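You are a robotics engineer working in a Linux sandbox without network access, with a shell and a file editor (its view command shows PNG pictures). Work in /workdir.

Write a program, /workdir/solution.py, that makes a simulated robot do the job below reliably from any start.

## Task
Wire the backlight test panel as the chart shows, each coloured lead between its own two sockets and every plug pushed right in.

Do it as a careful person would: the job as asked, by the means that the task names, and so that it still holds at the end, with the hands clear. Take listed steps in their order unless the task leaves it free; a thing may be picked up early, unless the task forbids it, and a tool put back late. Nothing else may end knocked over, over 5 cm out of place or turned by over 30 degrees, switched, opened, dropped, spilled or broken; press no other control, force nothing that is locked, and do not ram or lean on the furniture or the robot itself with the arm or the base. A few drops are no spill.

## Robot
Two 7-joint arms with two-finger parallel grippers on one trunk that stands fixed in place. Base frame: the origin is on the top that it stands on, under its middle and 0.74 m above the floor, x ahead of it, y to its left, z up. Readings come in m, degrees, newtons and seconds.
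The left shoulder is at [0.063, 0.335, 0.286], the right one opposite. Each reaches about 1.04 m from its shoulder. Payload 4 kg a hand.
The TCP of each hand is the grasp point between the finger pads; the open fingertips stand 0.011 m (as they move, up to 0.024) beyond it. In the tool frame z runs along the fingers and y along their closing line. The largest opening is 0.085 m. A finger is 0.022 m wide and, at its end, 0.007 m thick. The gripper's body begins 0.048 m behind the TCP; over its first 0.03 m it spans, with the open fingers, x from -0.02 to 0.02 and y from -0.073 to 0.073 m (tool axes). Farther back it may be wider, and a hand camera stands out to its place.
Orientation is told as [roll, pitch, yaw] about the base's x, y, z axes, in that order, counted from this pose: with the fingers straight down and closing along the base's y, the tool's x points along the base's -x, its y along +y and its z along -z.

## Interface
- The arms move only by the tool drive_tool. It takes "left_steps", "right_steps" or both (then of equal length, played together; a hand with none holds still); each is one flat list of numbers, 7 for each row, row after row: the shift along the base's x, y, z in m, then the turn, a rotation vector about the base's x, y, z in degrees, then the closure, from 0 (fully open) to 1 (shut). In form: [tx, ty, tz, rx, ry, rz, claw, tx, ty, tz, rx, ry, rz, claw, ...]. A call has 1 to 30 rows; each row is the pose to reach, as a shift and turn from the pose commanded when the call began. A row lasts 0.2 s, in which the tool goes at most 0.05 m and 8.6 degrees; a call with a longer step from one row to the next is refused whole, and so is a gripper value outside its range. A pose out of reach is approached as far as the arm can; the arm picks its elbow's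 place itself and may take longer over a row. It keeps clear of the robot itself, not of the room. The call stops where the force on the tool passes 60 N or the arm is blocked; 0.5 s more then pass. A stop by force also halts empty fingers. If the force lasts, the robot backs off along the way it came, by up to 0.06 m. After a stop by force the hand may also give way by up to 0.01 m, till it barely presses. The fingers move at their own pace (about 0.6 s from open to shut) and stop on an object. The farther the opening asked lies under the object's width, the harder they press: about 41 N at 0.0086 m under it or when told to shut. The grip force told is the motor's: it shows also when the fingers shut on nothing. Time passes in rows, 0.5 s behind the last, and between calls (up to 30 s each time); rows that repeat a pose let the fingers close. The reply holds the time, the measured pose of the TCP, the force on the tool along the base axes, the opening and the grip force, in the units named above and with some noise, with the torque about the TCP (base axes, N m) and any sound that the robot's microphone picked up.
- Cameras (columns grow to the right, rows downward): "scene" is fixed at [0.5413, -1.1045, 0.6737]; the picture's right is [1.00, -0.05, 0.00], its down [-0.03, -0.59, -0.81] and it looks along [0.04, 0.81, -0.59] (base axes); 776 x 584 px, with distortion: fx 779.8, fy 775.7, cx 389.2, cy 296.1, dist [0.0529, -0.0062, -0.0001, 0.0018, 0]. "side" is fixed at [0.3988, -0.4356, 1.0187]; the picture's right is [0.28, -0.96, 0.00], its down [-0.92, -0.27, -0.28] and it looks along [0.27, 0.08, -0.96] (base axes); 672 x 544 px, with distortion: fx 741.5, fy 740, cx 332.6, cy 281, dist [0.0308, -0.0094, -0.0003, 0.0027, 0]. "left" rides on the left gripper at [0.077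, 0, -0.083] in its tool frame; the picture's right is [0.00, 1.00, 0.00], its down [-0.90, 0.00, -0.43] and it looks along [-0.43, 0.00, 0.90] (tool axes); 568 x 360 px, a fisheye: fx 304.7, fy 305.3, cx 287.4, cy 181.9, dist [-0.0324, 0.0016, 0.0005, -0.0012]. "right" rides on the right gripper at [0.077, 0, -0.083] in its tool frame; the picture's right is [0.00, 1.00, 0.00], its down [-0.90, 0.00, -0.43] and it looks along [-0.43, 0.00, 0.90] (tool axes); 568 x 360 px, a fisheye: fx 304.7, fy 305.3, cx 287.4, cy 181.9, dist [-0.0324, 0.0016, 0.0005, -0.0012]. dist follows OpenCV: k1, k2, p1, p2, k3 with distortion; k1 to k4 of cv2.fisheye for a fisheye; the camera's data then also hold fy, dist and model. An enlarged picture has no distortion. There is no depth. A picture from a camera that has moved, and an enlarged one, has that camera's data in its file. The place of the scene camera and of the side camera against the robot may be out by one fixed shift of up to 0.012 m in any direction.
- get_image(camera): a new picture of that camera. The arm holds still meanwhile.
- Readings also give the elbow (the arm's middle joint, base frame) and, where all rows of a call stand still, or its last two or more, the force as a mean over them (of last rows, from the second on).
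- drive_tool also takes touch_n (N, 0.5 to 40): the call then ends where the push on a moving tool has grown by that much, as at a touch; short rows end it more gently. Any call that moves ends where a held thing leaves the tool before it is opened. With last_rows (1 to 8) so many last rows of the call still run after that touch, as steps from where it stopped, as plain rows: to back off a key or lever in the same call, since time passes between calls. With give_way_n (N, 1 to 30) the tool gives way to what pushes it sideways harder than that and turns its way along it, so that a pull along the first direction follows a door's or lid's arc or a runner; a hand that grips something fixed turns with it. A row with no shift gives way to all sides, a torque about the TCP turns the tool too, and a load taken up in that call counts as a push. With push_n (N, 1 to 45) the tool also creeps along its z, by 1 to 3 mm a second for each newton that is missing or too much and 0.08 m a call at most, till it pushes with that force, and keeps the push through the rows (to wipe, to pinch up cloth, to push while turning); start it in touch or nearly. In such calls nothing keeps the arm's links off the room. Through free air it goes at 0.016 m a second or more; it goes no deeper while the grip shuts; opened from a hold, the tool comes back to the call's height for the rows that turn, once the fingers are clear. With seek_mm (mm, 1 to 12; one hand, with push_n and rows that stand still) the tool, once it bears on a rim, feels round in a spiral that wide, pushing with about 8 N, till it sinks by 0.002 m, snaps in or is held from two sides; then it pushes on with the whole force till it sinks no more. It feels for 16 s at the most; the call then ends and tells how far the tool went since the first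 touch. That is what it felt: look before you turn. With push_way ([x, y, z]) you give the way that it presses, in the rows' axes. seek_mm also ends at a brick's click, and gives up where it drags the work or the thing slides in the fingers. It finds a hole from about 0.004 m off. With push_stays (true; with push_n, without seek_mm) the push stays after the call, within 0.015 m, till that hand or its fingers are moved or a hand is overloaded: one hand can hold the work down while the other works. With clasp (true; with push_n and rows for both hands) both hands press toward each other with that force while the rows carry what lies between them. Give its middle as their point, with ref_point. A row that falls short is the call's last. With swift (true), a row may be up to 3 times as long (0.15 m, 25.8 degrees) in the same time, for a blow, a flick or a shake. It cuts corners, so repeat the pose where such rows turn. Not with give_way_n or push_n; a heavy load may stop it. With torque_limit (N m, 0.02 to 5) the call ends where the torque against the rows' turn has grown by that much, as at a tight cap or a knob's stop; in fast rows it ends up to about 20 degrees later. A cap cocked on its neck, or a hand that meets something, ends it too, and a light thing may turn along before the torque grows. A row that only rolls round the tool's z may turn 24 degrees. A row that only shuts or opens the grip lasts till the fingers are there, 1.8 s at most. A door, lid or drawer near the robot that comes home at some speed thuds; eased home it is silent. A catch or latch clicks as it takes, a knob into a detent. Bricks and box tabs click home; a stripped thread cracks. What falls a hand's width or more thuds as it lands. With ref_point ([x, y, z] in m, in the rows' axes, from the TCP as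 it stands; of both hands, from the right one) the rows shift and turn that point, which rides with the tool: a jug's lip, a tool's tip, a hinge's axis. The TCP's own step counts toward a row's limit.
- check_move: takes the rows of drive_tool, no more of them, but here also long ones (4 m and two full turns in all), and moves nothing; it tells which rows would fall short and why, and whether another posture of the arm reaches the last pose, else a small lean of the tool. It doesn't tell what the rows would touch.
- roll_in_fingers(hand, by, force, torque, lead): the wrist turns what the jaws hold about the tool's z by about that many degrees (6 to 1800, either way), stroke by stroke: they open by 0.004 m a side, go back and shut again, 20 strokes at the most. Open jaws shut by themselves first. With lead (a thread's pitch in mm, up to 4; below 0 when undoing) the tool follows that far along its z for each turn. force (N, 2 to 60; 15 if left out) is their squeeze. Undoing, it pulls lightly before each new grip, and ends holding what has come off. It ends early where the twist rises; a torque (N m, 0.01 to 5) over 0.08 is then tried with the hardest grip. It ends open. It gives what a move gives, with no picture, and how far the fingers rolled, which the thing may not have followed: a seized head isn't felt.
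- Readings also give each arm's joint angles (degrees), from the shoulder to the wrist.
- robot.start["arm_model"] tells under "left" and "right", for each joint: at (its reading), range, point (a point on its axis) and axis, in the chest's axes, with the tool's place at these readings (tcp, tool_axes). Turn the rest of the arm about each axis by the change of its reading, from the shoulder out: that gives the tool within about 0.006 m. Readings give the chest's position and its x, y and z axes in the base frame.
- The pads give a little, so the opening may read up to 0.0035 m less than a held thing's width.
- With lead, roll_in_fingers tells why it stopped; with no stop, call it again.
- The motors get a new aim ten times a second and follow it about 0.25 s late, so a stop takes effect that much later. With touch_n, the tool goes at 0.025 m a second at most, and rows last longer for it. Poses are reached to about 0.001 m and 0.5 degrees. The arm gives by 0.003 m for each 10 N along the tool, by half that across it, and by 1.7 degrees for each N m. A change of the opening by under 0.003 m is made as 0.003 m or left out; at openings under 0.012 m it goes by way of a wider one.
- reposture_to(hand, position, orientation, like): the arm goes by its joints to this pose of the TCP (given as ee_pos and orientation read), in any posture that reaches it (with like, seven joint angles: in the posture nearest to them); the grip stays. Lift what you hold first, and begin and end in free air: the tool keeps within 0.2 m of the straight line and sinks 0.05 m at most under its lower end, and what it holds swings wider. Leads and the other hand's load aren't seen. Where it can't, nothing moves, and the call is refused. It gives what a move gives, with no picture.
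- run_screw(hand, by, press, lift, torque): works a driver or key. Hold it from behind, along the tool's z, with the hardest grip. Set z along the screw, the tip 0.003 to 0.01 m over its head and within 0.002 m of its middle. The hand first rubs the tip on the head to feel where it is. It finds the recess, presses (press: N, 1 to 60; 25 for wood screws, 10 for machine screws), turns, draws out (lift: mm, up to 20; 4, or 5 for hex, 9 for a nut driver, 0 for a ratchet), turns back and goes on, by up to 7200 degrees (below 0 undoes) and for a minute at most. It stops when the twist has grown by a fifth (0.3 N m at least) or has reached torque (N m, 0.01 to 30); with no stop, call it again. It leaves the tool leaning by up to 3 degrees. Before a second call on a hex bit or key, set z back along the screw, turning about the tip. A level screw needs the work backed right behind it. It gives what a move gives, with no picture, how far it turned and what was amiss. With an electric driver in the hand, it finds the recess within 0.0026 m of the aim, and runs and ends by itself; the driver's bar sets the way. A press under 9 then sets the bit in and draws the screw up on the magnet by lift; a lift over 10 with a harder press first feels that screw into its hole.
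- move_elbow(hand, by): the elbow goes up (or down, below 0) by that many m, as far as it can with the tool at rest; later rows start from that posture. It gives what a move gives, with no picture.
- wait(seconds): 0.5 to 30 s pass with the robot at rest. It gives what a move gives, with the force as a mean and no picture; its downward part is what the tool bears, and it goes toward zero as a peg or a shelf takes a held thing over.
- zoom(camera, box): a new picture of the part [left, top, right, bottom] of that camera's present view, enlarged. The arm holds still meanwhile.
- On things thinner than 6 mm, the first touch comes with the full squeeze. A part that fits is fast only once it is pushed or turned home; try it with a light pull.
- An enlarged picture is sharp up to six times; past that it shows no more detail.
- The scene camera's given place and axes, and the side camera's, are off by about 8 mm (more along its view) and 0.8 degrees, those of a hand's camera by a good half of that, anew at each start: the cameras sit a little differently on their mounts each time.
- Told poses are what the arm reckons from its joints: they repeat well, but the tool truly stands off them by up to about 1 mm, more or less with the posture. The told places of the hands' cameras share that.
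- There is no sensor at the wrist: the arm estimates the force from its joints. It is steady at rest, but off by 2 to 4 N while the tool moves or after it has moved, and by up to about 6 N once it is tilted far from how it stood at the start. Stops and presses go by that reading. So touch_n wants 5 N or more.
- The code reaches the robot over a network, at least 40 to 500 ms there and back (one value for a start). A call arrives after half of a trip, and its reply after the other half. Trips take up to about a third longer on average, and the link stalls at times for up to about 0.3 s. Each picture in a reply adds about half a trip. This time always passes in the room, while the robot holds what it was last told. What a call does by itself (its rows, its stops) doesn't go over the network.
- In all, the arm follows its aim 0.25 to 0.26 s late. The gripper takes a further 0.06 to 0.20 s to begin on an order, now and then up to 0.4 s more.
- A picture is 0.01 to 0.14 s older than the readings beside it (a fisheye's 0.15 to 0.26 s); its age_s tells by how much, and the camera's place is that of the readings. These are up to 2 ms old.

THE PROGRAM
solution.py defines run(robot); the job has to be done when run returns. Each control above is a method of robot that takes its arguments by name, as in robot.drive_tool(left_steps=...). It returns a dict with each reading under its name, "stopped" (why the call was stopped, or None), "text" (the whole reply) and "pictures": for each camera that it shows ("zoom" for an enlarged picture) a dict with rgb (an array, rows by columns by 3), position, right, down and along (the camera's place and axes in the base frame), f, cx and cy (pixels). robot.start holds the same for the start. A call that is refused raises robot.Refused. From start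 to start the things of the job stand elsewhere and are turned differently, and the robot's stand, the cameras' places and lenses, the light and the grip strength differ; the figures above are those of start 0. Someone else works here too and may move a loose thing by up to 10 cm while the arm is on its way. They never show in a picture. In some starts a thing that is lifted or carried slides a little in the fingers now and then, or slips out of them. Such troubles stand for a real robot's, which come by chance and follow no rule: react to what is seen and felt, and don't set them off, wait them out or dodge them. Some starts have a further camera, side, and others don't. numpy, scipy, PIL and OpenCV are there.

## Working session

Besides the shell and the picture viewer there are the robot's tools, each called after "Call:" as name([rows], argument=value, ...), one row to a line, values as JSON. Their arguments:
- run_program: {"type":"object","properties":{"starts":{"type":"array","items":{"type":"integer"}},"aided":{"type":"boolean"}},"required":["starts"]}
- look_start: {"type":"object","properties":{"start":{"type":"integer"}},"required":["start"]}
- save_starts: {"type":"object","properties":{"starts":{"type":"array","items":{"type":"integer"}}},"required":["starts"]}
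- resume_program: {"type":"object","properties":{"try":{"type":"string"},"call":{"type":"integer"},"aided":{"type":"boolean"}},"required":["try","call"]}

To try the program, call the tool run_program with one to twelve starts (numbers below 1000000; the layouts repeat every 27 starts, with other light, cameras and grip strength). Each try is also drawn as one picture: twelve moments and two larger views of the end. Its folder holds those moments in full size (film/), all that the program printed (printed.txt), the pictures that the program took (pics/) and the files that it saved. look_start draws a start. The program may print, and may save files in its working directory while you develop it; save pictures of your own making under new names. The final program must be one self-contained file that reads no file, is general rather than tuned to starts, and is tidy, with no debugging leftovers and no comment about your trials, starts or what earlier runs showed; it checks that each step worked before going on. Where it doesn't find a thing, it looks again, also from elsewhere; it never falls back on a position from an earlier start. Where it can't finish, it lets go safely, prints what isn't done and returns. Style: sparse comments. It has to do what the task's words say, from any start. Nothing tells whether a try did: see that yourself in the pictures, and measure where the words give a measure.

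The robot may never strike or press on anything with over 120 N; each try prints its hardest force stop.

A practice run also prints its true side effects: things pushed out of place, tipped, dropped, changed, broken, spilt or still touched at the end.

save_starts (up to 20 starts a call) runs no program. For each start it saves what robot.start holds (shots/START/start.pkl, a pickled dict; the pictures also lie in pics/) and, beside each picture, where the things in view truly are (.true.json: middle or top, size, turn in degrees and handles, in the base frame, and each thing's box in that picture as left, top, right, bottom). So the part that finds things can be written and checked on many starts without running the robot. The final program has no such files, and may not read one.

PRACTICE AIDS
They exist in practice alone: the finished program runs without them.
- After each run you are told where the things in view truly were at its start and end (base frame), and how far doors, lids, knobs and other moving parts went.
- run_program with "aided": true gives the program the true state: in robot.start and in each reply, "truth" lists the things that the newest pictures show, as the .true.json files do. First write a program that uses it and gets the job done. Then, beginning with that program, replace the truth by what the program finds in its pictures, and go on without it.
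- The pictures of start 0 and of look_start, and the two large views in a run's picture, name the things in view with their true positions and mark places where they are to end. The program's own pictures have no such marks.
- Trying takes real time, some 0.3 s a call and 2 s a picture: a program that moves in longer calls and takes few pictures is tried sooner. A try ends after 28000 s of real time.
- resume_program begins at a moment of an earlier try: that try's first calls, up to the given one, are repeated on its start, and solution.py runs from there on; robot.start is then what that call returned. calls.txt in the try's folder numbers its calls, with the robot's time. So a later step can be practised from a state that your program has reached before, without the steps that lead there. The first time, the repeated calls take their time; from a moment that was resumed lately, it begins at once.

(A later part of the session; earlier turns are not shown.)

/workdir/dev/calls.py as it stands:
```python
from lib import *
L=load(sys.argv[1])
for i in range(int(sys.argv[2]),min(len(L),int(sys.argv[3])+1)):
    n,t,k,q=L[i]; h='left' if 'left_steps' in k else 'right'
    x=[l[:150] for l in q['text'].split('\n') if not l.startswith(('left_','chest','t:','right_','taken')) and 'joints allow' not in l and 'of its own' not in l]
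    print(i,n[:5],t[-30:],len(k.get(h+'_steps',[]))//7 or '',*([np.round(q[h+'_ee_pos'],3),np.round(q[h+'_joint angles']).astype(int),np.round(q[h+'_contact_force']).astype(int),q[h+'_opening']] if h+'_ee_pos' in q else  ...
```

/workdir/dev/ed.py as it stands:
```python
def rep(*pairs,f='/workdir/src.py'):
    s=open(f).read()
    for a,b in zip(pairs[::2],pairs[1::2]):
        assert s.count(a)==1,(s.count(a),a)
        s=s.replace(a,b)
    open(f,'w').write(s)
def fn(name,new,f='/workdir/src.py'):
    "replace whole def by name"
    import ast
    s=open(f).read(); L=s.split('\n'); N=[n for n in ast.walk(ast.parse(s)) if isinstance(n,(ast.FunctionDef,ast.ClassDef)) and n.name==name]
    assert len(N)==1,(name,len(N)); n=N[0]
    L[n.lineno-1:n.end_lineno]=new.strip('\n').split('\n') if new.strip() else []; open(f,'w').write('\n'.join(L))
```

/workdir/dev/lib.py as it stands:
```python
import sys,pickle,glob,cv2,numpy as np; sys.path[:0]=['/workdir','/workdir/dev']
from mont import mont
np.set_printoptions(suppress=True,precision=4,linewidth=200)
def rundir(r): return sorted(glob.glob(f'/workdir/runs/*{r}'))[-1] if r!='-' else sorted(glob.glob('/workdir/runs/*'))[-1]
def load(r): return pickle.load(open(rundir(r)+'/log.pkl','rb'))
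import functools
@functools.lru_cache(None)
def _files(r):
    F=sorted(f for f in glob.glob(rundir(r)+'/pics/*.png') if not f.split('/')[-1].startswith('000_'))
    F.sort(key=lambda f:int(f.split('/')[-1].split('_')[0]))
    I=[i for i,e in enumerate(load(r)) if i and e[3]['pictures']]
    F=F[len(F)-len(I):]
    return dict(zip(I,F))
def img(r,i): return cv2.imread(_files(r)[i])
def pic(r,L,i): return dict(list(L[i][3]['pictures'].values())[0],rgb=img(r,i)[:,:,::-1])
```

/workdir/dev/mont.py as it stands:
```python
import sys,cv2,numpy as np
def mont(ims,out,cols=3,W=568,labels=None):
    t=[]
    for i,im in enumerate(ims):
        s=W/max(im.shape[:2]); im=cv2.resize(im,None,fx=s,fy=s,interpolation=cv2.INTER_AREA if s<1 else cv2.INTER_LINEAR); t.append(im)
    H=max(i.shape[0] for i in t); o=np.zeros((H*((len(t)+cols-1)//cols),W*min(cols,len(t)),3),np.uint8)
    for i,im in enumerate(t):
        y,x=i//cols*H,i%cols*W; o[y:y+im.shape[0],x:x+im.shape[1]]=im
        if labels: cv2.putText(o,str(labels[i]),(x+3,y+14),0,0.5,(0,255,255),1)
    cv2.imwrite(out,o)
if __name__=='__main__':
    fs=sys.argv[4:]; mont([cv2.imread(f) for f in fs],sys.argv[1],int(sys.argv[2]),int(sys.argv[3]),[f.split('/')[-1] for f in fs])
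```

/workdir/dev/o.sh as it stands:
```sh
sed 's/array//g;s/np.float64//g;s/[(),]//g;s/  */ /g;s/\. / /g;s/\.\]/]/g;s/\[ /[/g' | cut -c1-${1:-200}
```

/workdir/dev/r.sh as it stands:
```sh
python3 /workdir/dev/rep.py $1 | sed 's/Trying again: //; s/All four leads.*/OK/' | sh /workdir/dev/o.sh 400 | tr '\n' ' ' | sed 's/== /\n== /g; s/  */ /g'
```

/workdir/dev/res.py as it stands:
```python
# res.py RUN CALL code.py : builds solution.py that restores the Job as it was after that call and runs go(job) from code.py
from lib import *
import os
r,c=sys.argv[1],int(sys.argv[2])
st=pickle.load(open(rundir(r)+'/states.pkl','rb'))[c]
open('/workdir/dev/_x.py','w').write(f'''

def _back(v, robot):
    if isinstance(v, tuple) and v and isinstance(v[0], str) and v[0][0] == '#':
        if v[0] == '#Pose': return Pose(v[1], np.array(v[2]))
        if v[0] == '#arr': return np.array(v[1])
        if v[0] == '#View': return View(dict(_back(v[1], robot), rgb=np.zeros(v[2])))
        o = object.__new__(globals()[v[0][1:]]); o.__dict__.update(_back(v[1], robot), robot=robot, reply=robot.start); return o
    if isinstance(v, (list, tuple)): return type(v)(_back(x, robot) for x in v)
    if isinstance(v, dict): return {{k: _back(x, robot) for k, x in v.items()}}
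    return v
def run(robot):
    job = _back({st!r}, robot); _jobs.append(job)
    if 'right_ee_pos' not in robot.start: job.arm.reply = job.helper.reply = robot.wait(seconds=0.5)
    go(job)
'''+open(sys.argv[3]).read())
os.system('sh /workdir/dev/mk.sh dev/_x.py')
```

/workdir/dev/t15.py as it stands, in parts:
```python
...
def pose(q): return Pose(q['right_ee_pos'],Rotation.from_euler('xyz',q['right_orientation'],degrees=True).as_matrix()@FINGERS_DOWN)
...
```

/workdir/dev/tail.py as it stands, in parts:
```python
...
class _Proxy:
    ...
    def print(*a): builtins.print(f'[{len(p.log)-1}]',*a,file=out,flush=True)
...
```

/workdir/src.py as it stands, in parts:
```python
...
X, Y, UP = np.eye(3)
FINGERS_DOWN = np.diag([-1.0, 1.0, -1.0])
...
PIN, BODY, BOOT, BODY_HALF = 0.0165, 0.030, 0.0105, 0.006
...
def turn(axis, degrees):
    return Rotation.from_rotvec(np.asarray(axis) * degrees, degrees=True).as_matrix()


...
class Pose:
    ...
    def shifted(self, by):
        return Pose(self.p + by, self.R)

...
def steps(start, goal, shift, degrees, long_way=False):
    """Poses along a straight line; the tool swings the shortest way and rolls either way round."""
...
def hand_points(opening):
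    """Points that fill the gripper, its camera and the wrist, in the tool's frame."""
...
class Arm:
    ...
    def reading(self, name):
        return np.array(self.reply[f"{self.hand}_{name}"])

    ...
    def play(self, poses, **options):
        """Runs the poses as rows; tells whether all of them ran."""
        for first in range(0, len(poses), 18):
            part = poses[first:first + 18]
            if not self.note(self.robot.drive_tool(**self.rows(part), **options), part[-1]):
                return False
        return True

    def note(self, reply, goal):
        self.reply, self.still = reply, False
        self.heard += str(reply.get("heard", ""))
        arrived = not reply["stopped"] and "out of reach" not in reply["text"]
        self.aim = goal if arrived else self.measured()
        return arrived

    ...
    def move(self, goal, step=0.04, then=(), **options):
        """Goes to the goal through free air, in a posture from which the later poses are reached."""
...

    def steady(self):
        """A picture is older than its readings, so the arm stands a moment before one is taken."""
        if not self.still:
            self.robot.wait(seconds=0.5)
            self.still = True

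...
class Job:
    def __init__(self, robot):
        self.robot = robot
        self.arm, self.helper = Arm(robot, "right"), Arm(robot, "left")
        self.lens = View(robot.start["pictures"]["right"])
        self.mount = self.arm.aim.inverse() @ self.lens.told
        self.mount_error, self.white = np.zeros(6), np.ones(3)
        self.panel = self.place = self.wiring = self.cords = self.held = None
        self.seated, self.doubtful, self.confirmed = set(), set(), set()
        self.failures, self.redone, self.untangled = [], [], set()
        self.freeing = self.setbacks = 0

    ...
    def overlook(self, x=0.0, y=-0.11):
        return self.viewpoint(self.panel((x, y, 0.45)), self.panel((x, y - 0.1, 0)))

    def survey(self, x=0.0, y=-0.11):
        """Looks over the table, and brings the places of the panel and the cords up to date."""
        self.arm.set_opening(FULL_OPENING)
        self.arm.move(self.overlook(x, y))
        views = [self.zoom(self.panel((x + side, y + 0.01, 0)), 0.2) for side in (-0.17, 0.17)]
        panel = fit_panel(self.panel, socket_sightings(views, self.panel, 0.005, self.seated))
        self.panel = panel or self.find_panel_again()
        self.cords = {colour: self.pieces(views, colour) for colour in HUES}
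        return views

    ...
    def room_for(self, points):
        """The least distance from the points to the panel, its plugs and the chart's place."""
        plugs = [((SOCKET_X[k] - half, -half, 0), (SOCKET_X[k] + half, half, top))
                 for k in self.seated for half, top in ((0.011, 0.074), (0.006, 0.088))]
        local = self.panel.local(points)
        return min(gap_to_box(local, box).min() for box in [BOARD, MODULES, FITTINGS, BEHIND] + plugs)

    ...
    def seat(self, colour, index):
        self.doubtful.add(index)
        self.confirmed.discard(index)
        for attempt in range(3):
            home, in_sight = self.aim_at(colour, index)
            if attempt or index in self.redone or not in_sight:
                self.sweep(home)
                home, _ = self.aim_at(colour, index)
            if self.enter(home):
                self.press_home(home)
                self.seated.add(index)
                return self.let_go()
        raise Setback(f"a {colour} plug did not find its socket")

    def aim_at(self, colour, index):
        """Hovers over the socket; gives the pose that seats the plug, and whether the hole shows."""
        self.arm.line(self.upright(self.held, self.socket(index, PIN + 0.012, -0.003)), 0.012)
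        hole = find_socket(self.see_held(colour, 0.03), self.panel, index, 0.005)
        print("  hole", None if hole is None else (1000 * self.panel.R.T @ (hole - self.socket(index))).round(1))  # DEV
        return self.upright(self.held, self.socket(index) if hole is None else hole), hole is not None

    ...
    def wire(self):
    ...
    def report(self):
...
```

View /workdir/out/a.jpg

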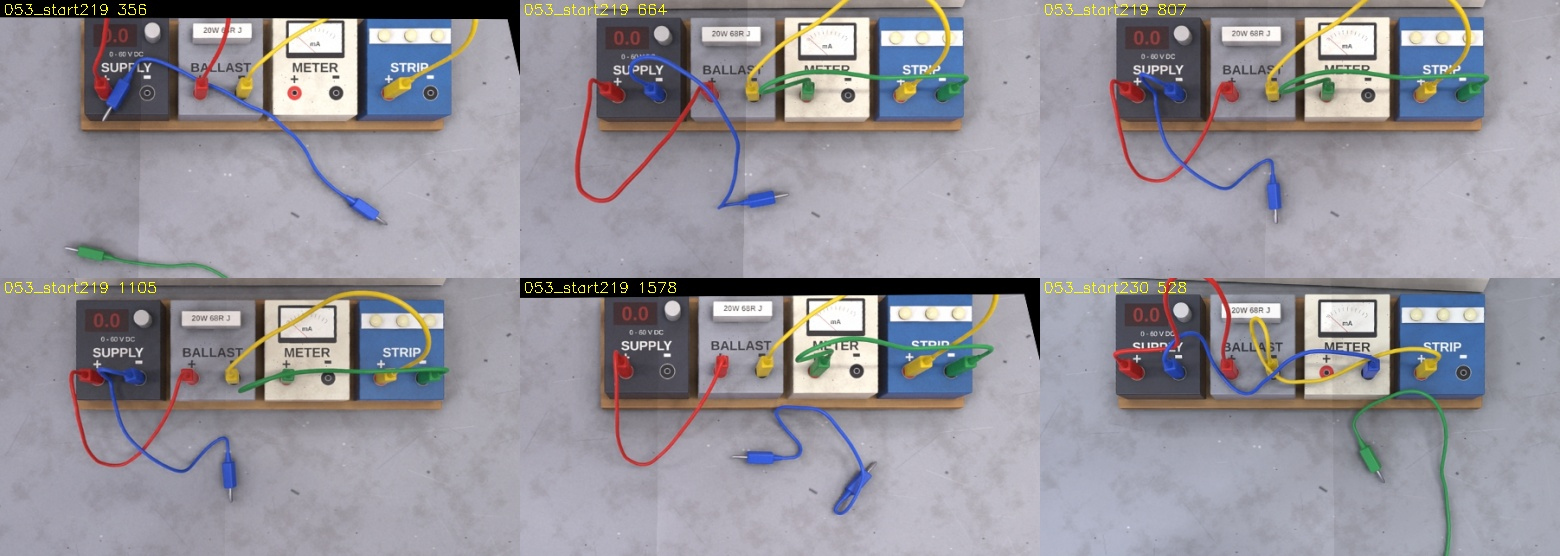

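```bash
cd /workdir/dev && python3 - <<'E'
from lib import *
r='053_start230'; L=load(r)
I=[i for i,(n,t,k,q) in enumerate(L) if 595<i<665 and q['pictures']]
I=[i for i in I if 'survey' not in L[i][1]][:6]
mont([img(r,i) for i in I],'/workdir/out/a.jpg',6,260,[f'{i} {L[i][1].split("/")[-1]}' for i in I])
E
```

```text
(no output)
```

View /workdir/out/a.jpg

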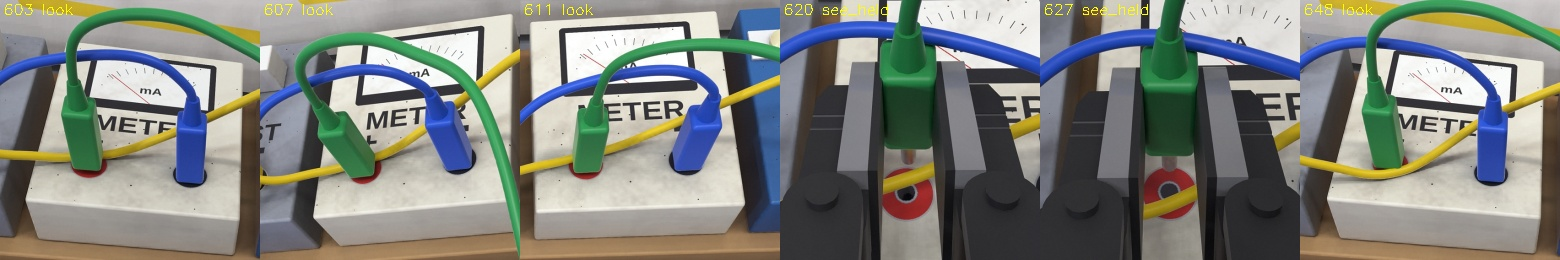

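```bash
cd /workdir/dev && cat > e44.py <<'E'
from ed import *
rep('''    def steady(self):
''','''    def unwind(self, like):
        """Takes a posture like the given one again, if the arm has wound itself far from it."""
        if abs(self.reading("joint angles") - like).max() > 70:
            turned = Rotation.from_matrix(self.aim.R @ FINGERS_DOWN).as_euler("xyz", degrees=True)
            print("unwind", self.reading("joint angles").round())  # DEV
            with suppress(self.robot.Refused):
                self.note(self.robot.reposture_to(hand=self.hand, position=self.aim.p.tolist(),
                                                  orientation=turned.tolist(), like=like), self.aim)
            print("unwound", self.reading("joint angles").round(), self.reply["stopped"])  # DEV

    def steady(self):
''',
'''        self.arm.move(self.overlook(x, y))
''','''        self.arm.move(self.overlook(x, y))
        self.posture = self.posture or self.arm.reading("joint angles").tolist()
        self.arm.unwind(self.posture)
''',
'self.panel = self.place = self.wiring = self.cords = self.held = None','self.panel = self.place = self.wiring = self.cords = self.held = self.posture = None',
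'''            if attempt or index in self.redone or not in_sight:
                self.sweep(home)
                home, _ = self.aim_at(colour, index)
''','''            if attempt or index in self.redone or not in_sight:
                for reach in (0.02, 0.033, 0.045)[min(self.redone.count(index) // 2, 2):]:
                    self.sweep(home, reach)
                    home, in_sight = self.aim_at(colour, index)
                    if in_sight:
                        break
''')
fn('sweep','''
    def sweep(self, home, reach):
        """Brushes cords away from the socket with the pin, so that none is trapped under the plug."""
        middle, hand = home.shifted((PIN + 0.001) * UP), hand_points(2 * BODY_HALF)
        path = [self.arm.aim]
        for bearing in range(0, 360, 90):
            way = turn(UP, bearing) @ self.panel.y
            stroke = steps(middle, middle.shifted(reach * way), 0.004, 5)
            path += steps(path[-1], middle, 0.004, 5)
            path += itertools.takewhile(lambda pose: self.room_for(pose(hand)) > -0.002, stroke)
            path += steps(path[-1], path[-1].shifted(0.008 * UP), 0.004, 5)
            path += steps(path[-1], middle.shifted(0.008 * UP), 0.008, 5)
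        self.arm.play(path, touch_n=9)
''')
E
python3 e44.py; cat > h9.py <<'E'
def go(job):
    job.posture=[-51.,42.,-79.,68.,36.,87.,29.]
    job.wire(); job.report()
E
python3 calls.py 053_start230 596 600 | cut -c1-60; python3 res.py 053_start219 738 /workdir/dev/h9.py
```

```text
596 drive _i/insert/seat/press_home/line 5 [ 0.702 -0.335  0
597 drive tep/_i/insert/seat/let_go/grip 3 [ 0.703 -0.336  0
598 drive tep/_i/insert/seat/let_go/line 6 [ 0.668 -0.372  0
599 drive tep/_i/insert/seat/let_go/line 4 [ 0.648 -0.394  0
600 check t_step/inspect/look/move/route 1 every row is in r
```

Call:
resume_program(try="053_start219", call=738)

```text
start 219: the program ran to its end; ended at 1271 s after 132 calls; force stops 0; side effects: none; picture: runs/054_start219/film.png
truly, at the start (base frame, m): red patch lead middle [0.609, -0.477, 0.003]; red banana plug middle [0.477, -0.358, 0.006], turned -40.0 degrees; red banana plug middle [0.738, -0.601, 0.006], turned 116.0 degrees; yellow patch lead middle [0.69, -0.395, 0.003]; yellow banana plug middle [0.563, -0.269, 0.006], turned 154.0 degrees; yellow banana plug middle [0.817, -0.52, 0.006], turned 160.0 degrees; green patch lead middle [0.528, -0.423, 0.003]; green banana plug middle [0.428, -0.276, 0.006], turned 118.0 degrees; green banana plug middle [0.625, -0.572, 0.006], turned 79.0 degrees; blue patch lead middle [0.574, -0.344, 0.003]; blue banana plug middle [0.457, -0.209, 0.006], turned 155.0 degrees; blue banana plug middle [0.691, -0.479, 0.006], turned 163.0 degrees
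truly, at the end (base frame, m): red patch lead middle [0.556, -0.238, 0.075]; red banana plug middle [0.566, -0.173, 0.054], turned 46.0 degrees; red banana plug middle [0.638, -0.243, 0.054], turned 136.0 degrees; yellow patch lead middle [0.754, -0.322, 0.134]; yellow banana plug middle [0.669, -0.274, 0.054], turned 50.0 degrees; yellow banana plug middle [0.781, -0.382, 0.054], turned 140.0 degrees; green patch lead middle [0.733, -0.341, 0.123]; green banana plug middle [0.71, -0.313, 0.054], turned 133.0 degrees; green banana plug middle [0.813, -0.413, 0.054], turned -133.0 degrees; blue patch lead middle [0.647, -0.284, 0.095]; blue banana plug middle [0.741, -0.343, 0.054], turned -45.0 degrees; blue banana plug middle [0.598, -0.204, 0.054], turned -45.0 degrees; green lithium cell middle [0.906, -0.654, 0.038], turned -70.0 degrees; green lithium cell middle [0.937, -0.623, 0.038], turned -33.0 degrees; green lithium cell middle [0.931, -0.68, 0.038], turned -46.0 degrees; green lithium cell middle [0.962, -0.648, 0.038], turned -59.0 degrees
```

```bash
cd /workdir/dev && sh r.sh 054
```

```text
== 054_start219 [2] unwind [-161 -41 -99 68 126 -102 -88] [3] unwound [-50 41 -77 68 34 87 30] None 6:b5<nohole><slid 0.86 4mm 4d><nohole><nohole><nohole>-0mm19N 72:b1-0mm22N [132] OK 
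```

```bash
cd /workdir/dev && cat > e45.py <<'E'
from ed import *
rep('''                for reach in (0.02, 0.033, 0.045)[min(self.redone.count(index) // 2, 2):]:
''','''                for reach in (0.02 if self.redone.count(index) < 2 else 0.033, 0.033):
''')
E
python3 e45.py; cp ../src.py src_v10.py; python3 res.py 053_start230 599 /workdir/dev/h9.py
```

```text
(no output)
```

Call:
resume_program(try="053_start230", call=599)

```text
start 230: the program ran to its end; ended at 924 s after 127 calls; force stops 0; side effects: none; picture: runs/055_start230/film.png
truly, at the start (base frame, m): red patch lead middle [0.539, -0.355, 0.003]; red banana plug middle [0.411, -0.231, 0.006], turned 122.0 degrees; red banana plug middle [0.668, -0.479, 0.006], turned 127.0 degrees; yellow patch lead middle [0.582, -0.272, 0.003]; yellow banana plug middle [0.476, -0.128, 0.006], turned 145.0 degrees; yellow banana plug middle [0.687, -0.415, 0.006], turned 151.0 degrees; green patch lead middle [0.52, -0.465, 0.003]; green banana plug middle [0.393, -0.34, 0.006], turned 121.0 degrees; green banana plug middle [0.647, -0.591, 0.006], turned 117.0 degrees; blue patch lead middle [0.648, -0.447, 0.003]; blue banana plug middle [0.536, -0.308, 0.006], turned 153.0 degrees; blue banana plug middle [0.76, -0.587, 0.006], turned 161.0 degrees
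truly, at the end (base frame, m): red patch lead middle [0.628, -0.23, 0.131]; red banana plug middle [0.567, -0.187, 0.054], turned 48.0 degrees; red banana plug middle [0.641, -0.254, 0.054], turned -133.0 degrees; yellow patch lead middle [0.708, -0.325, 0.079]; yellow banana plug middle [0.673, -0.284, 0.054], turned 52.0 degrees; yellow banana plug middle [0.788, -0.389, 0.054], turned 50.0 degrees; green patch lead middle [0.757, -0.392, 0.136]; green banana plug middle [0.821, -0.419, 0.054], turned -42.0 degrees; green banana plug middle [0.714, -0.322, 0.054], turned 137.0 degrees; blue patch lead middle [0.662, -0.28, 0.078]; blue banana plug middle [0.599, -0.216, 0.054], turned 60.0 degrees; blue banana plug middle [0.747, -0.352, 0.054], turned -132.0 degrees; green lithium cell middle [0.906, -0.654, 0.038], turned -70.0 degrees; green lithium cell middle [0.937, -0.623, 0.038], turned -33.0 degrees; green lithium cell middle [0.931, -0.68, 0.038], turned -46.0 degrees; green lithium cell middle [0.962, -0.648, 0.038], turned -59.0 degrees
```

```bash
cd /workdir/dev && sh r.sh 055
```

```text
== 055_start230 [2] unwind [14 32 58 68 140 -92 -95] [3] unwound [-49 43 -75 64 34 89 34] None i4[1.8] i4[1.82.5] i4[1.82.51.4] [24] pull [-1.2 -1 -1.5] 0.012 pop <nohole>-1mm23N 65:g7<slid 0.61 1mm 2d>-1mm26N [127] OK 
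```

```bash
cd /workdir && cat dev/fin.sh && sh dev/fin.sh && wc solution.py
```

```text
cd /workdir; grep -v '# DEV' src.py > solution.py; python3 -c "import solution"; awk 'length>104{print FILENAME": "FNR": "length}' solution.py; wc -l solution.py
1383 solution.py
 1383  7521 65895 solution.py
```

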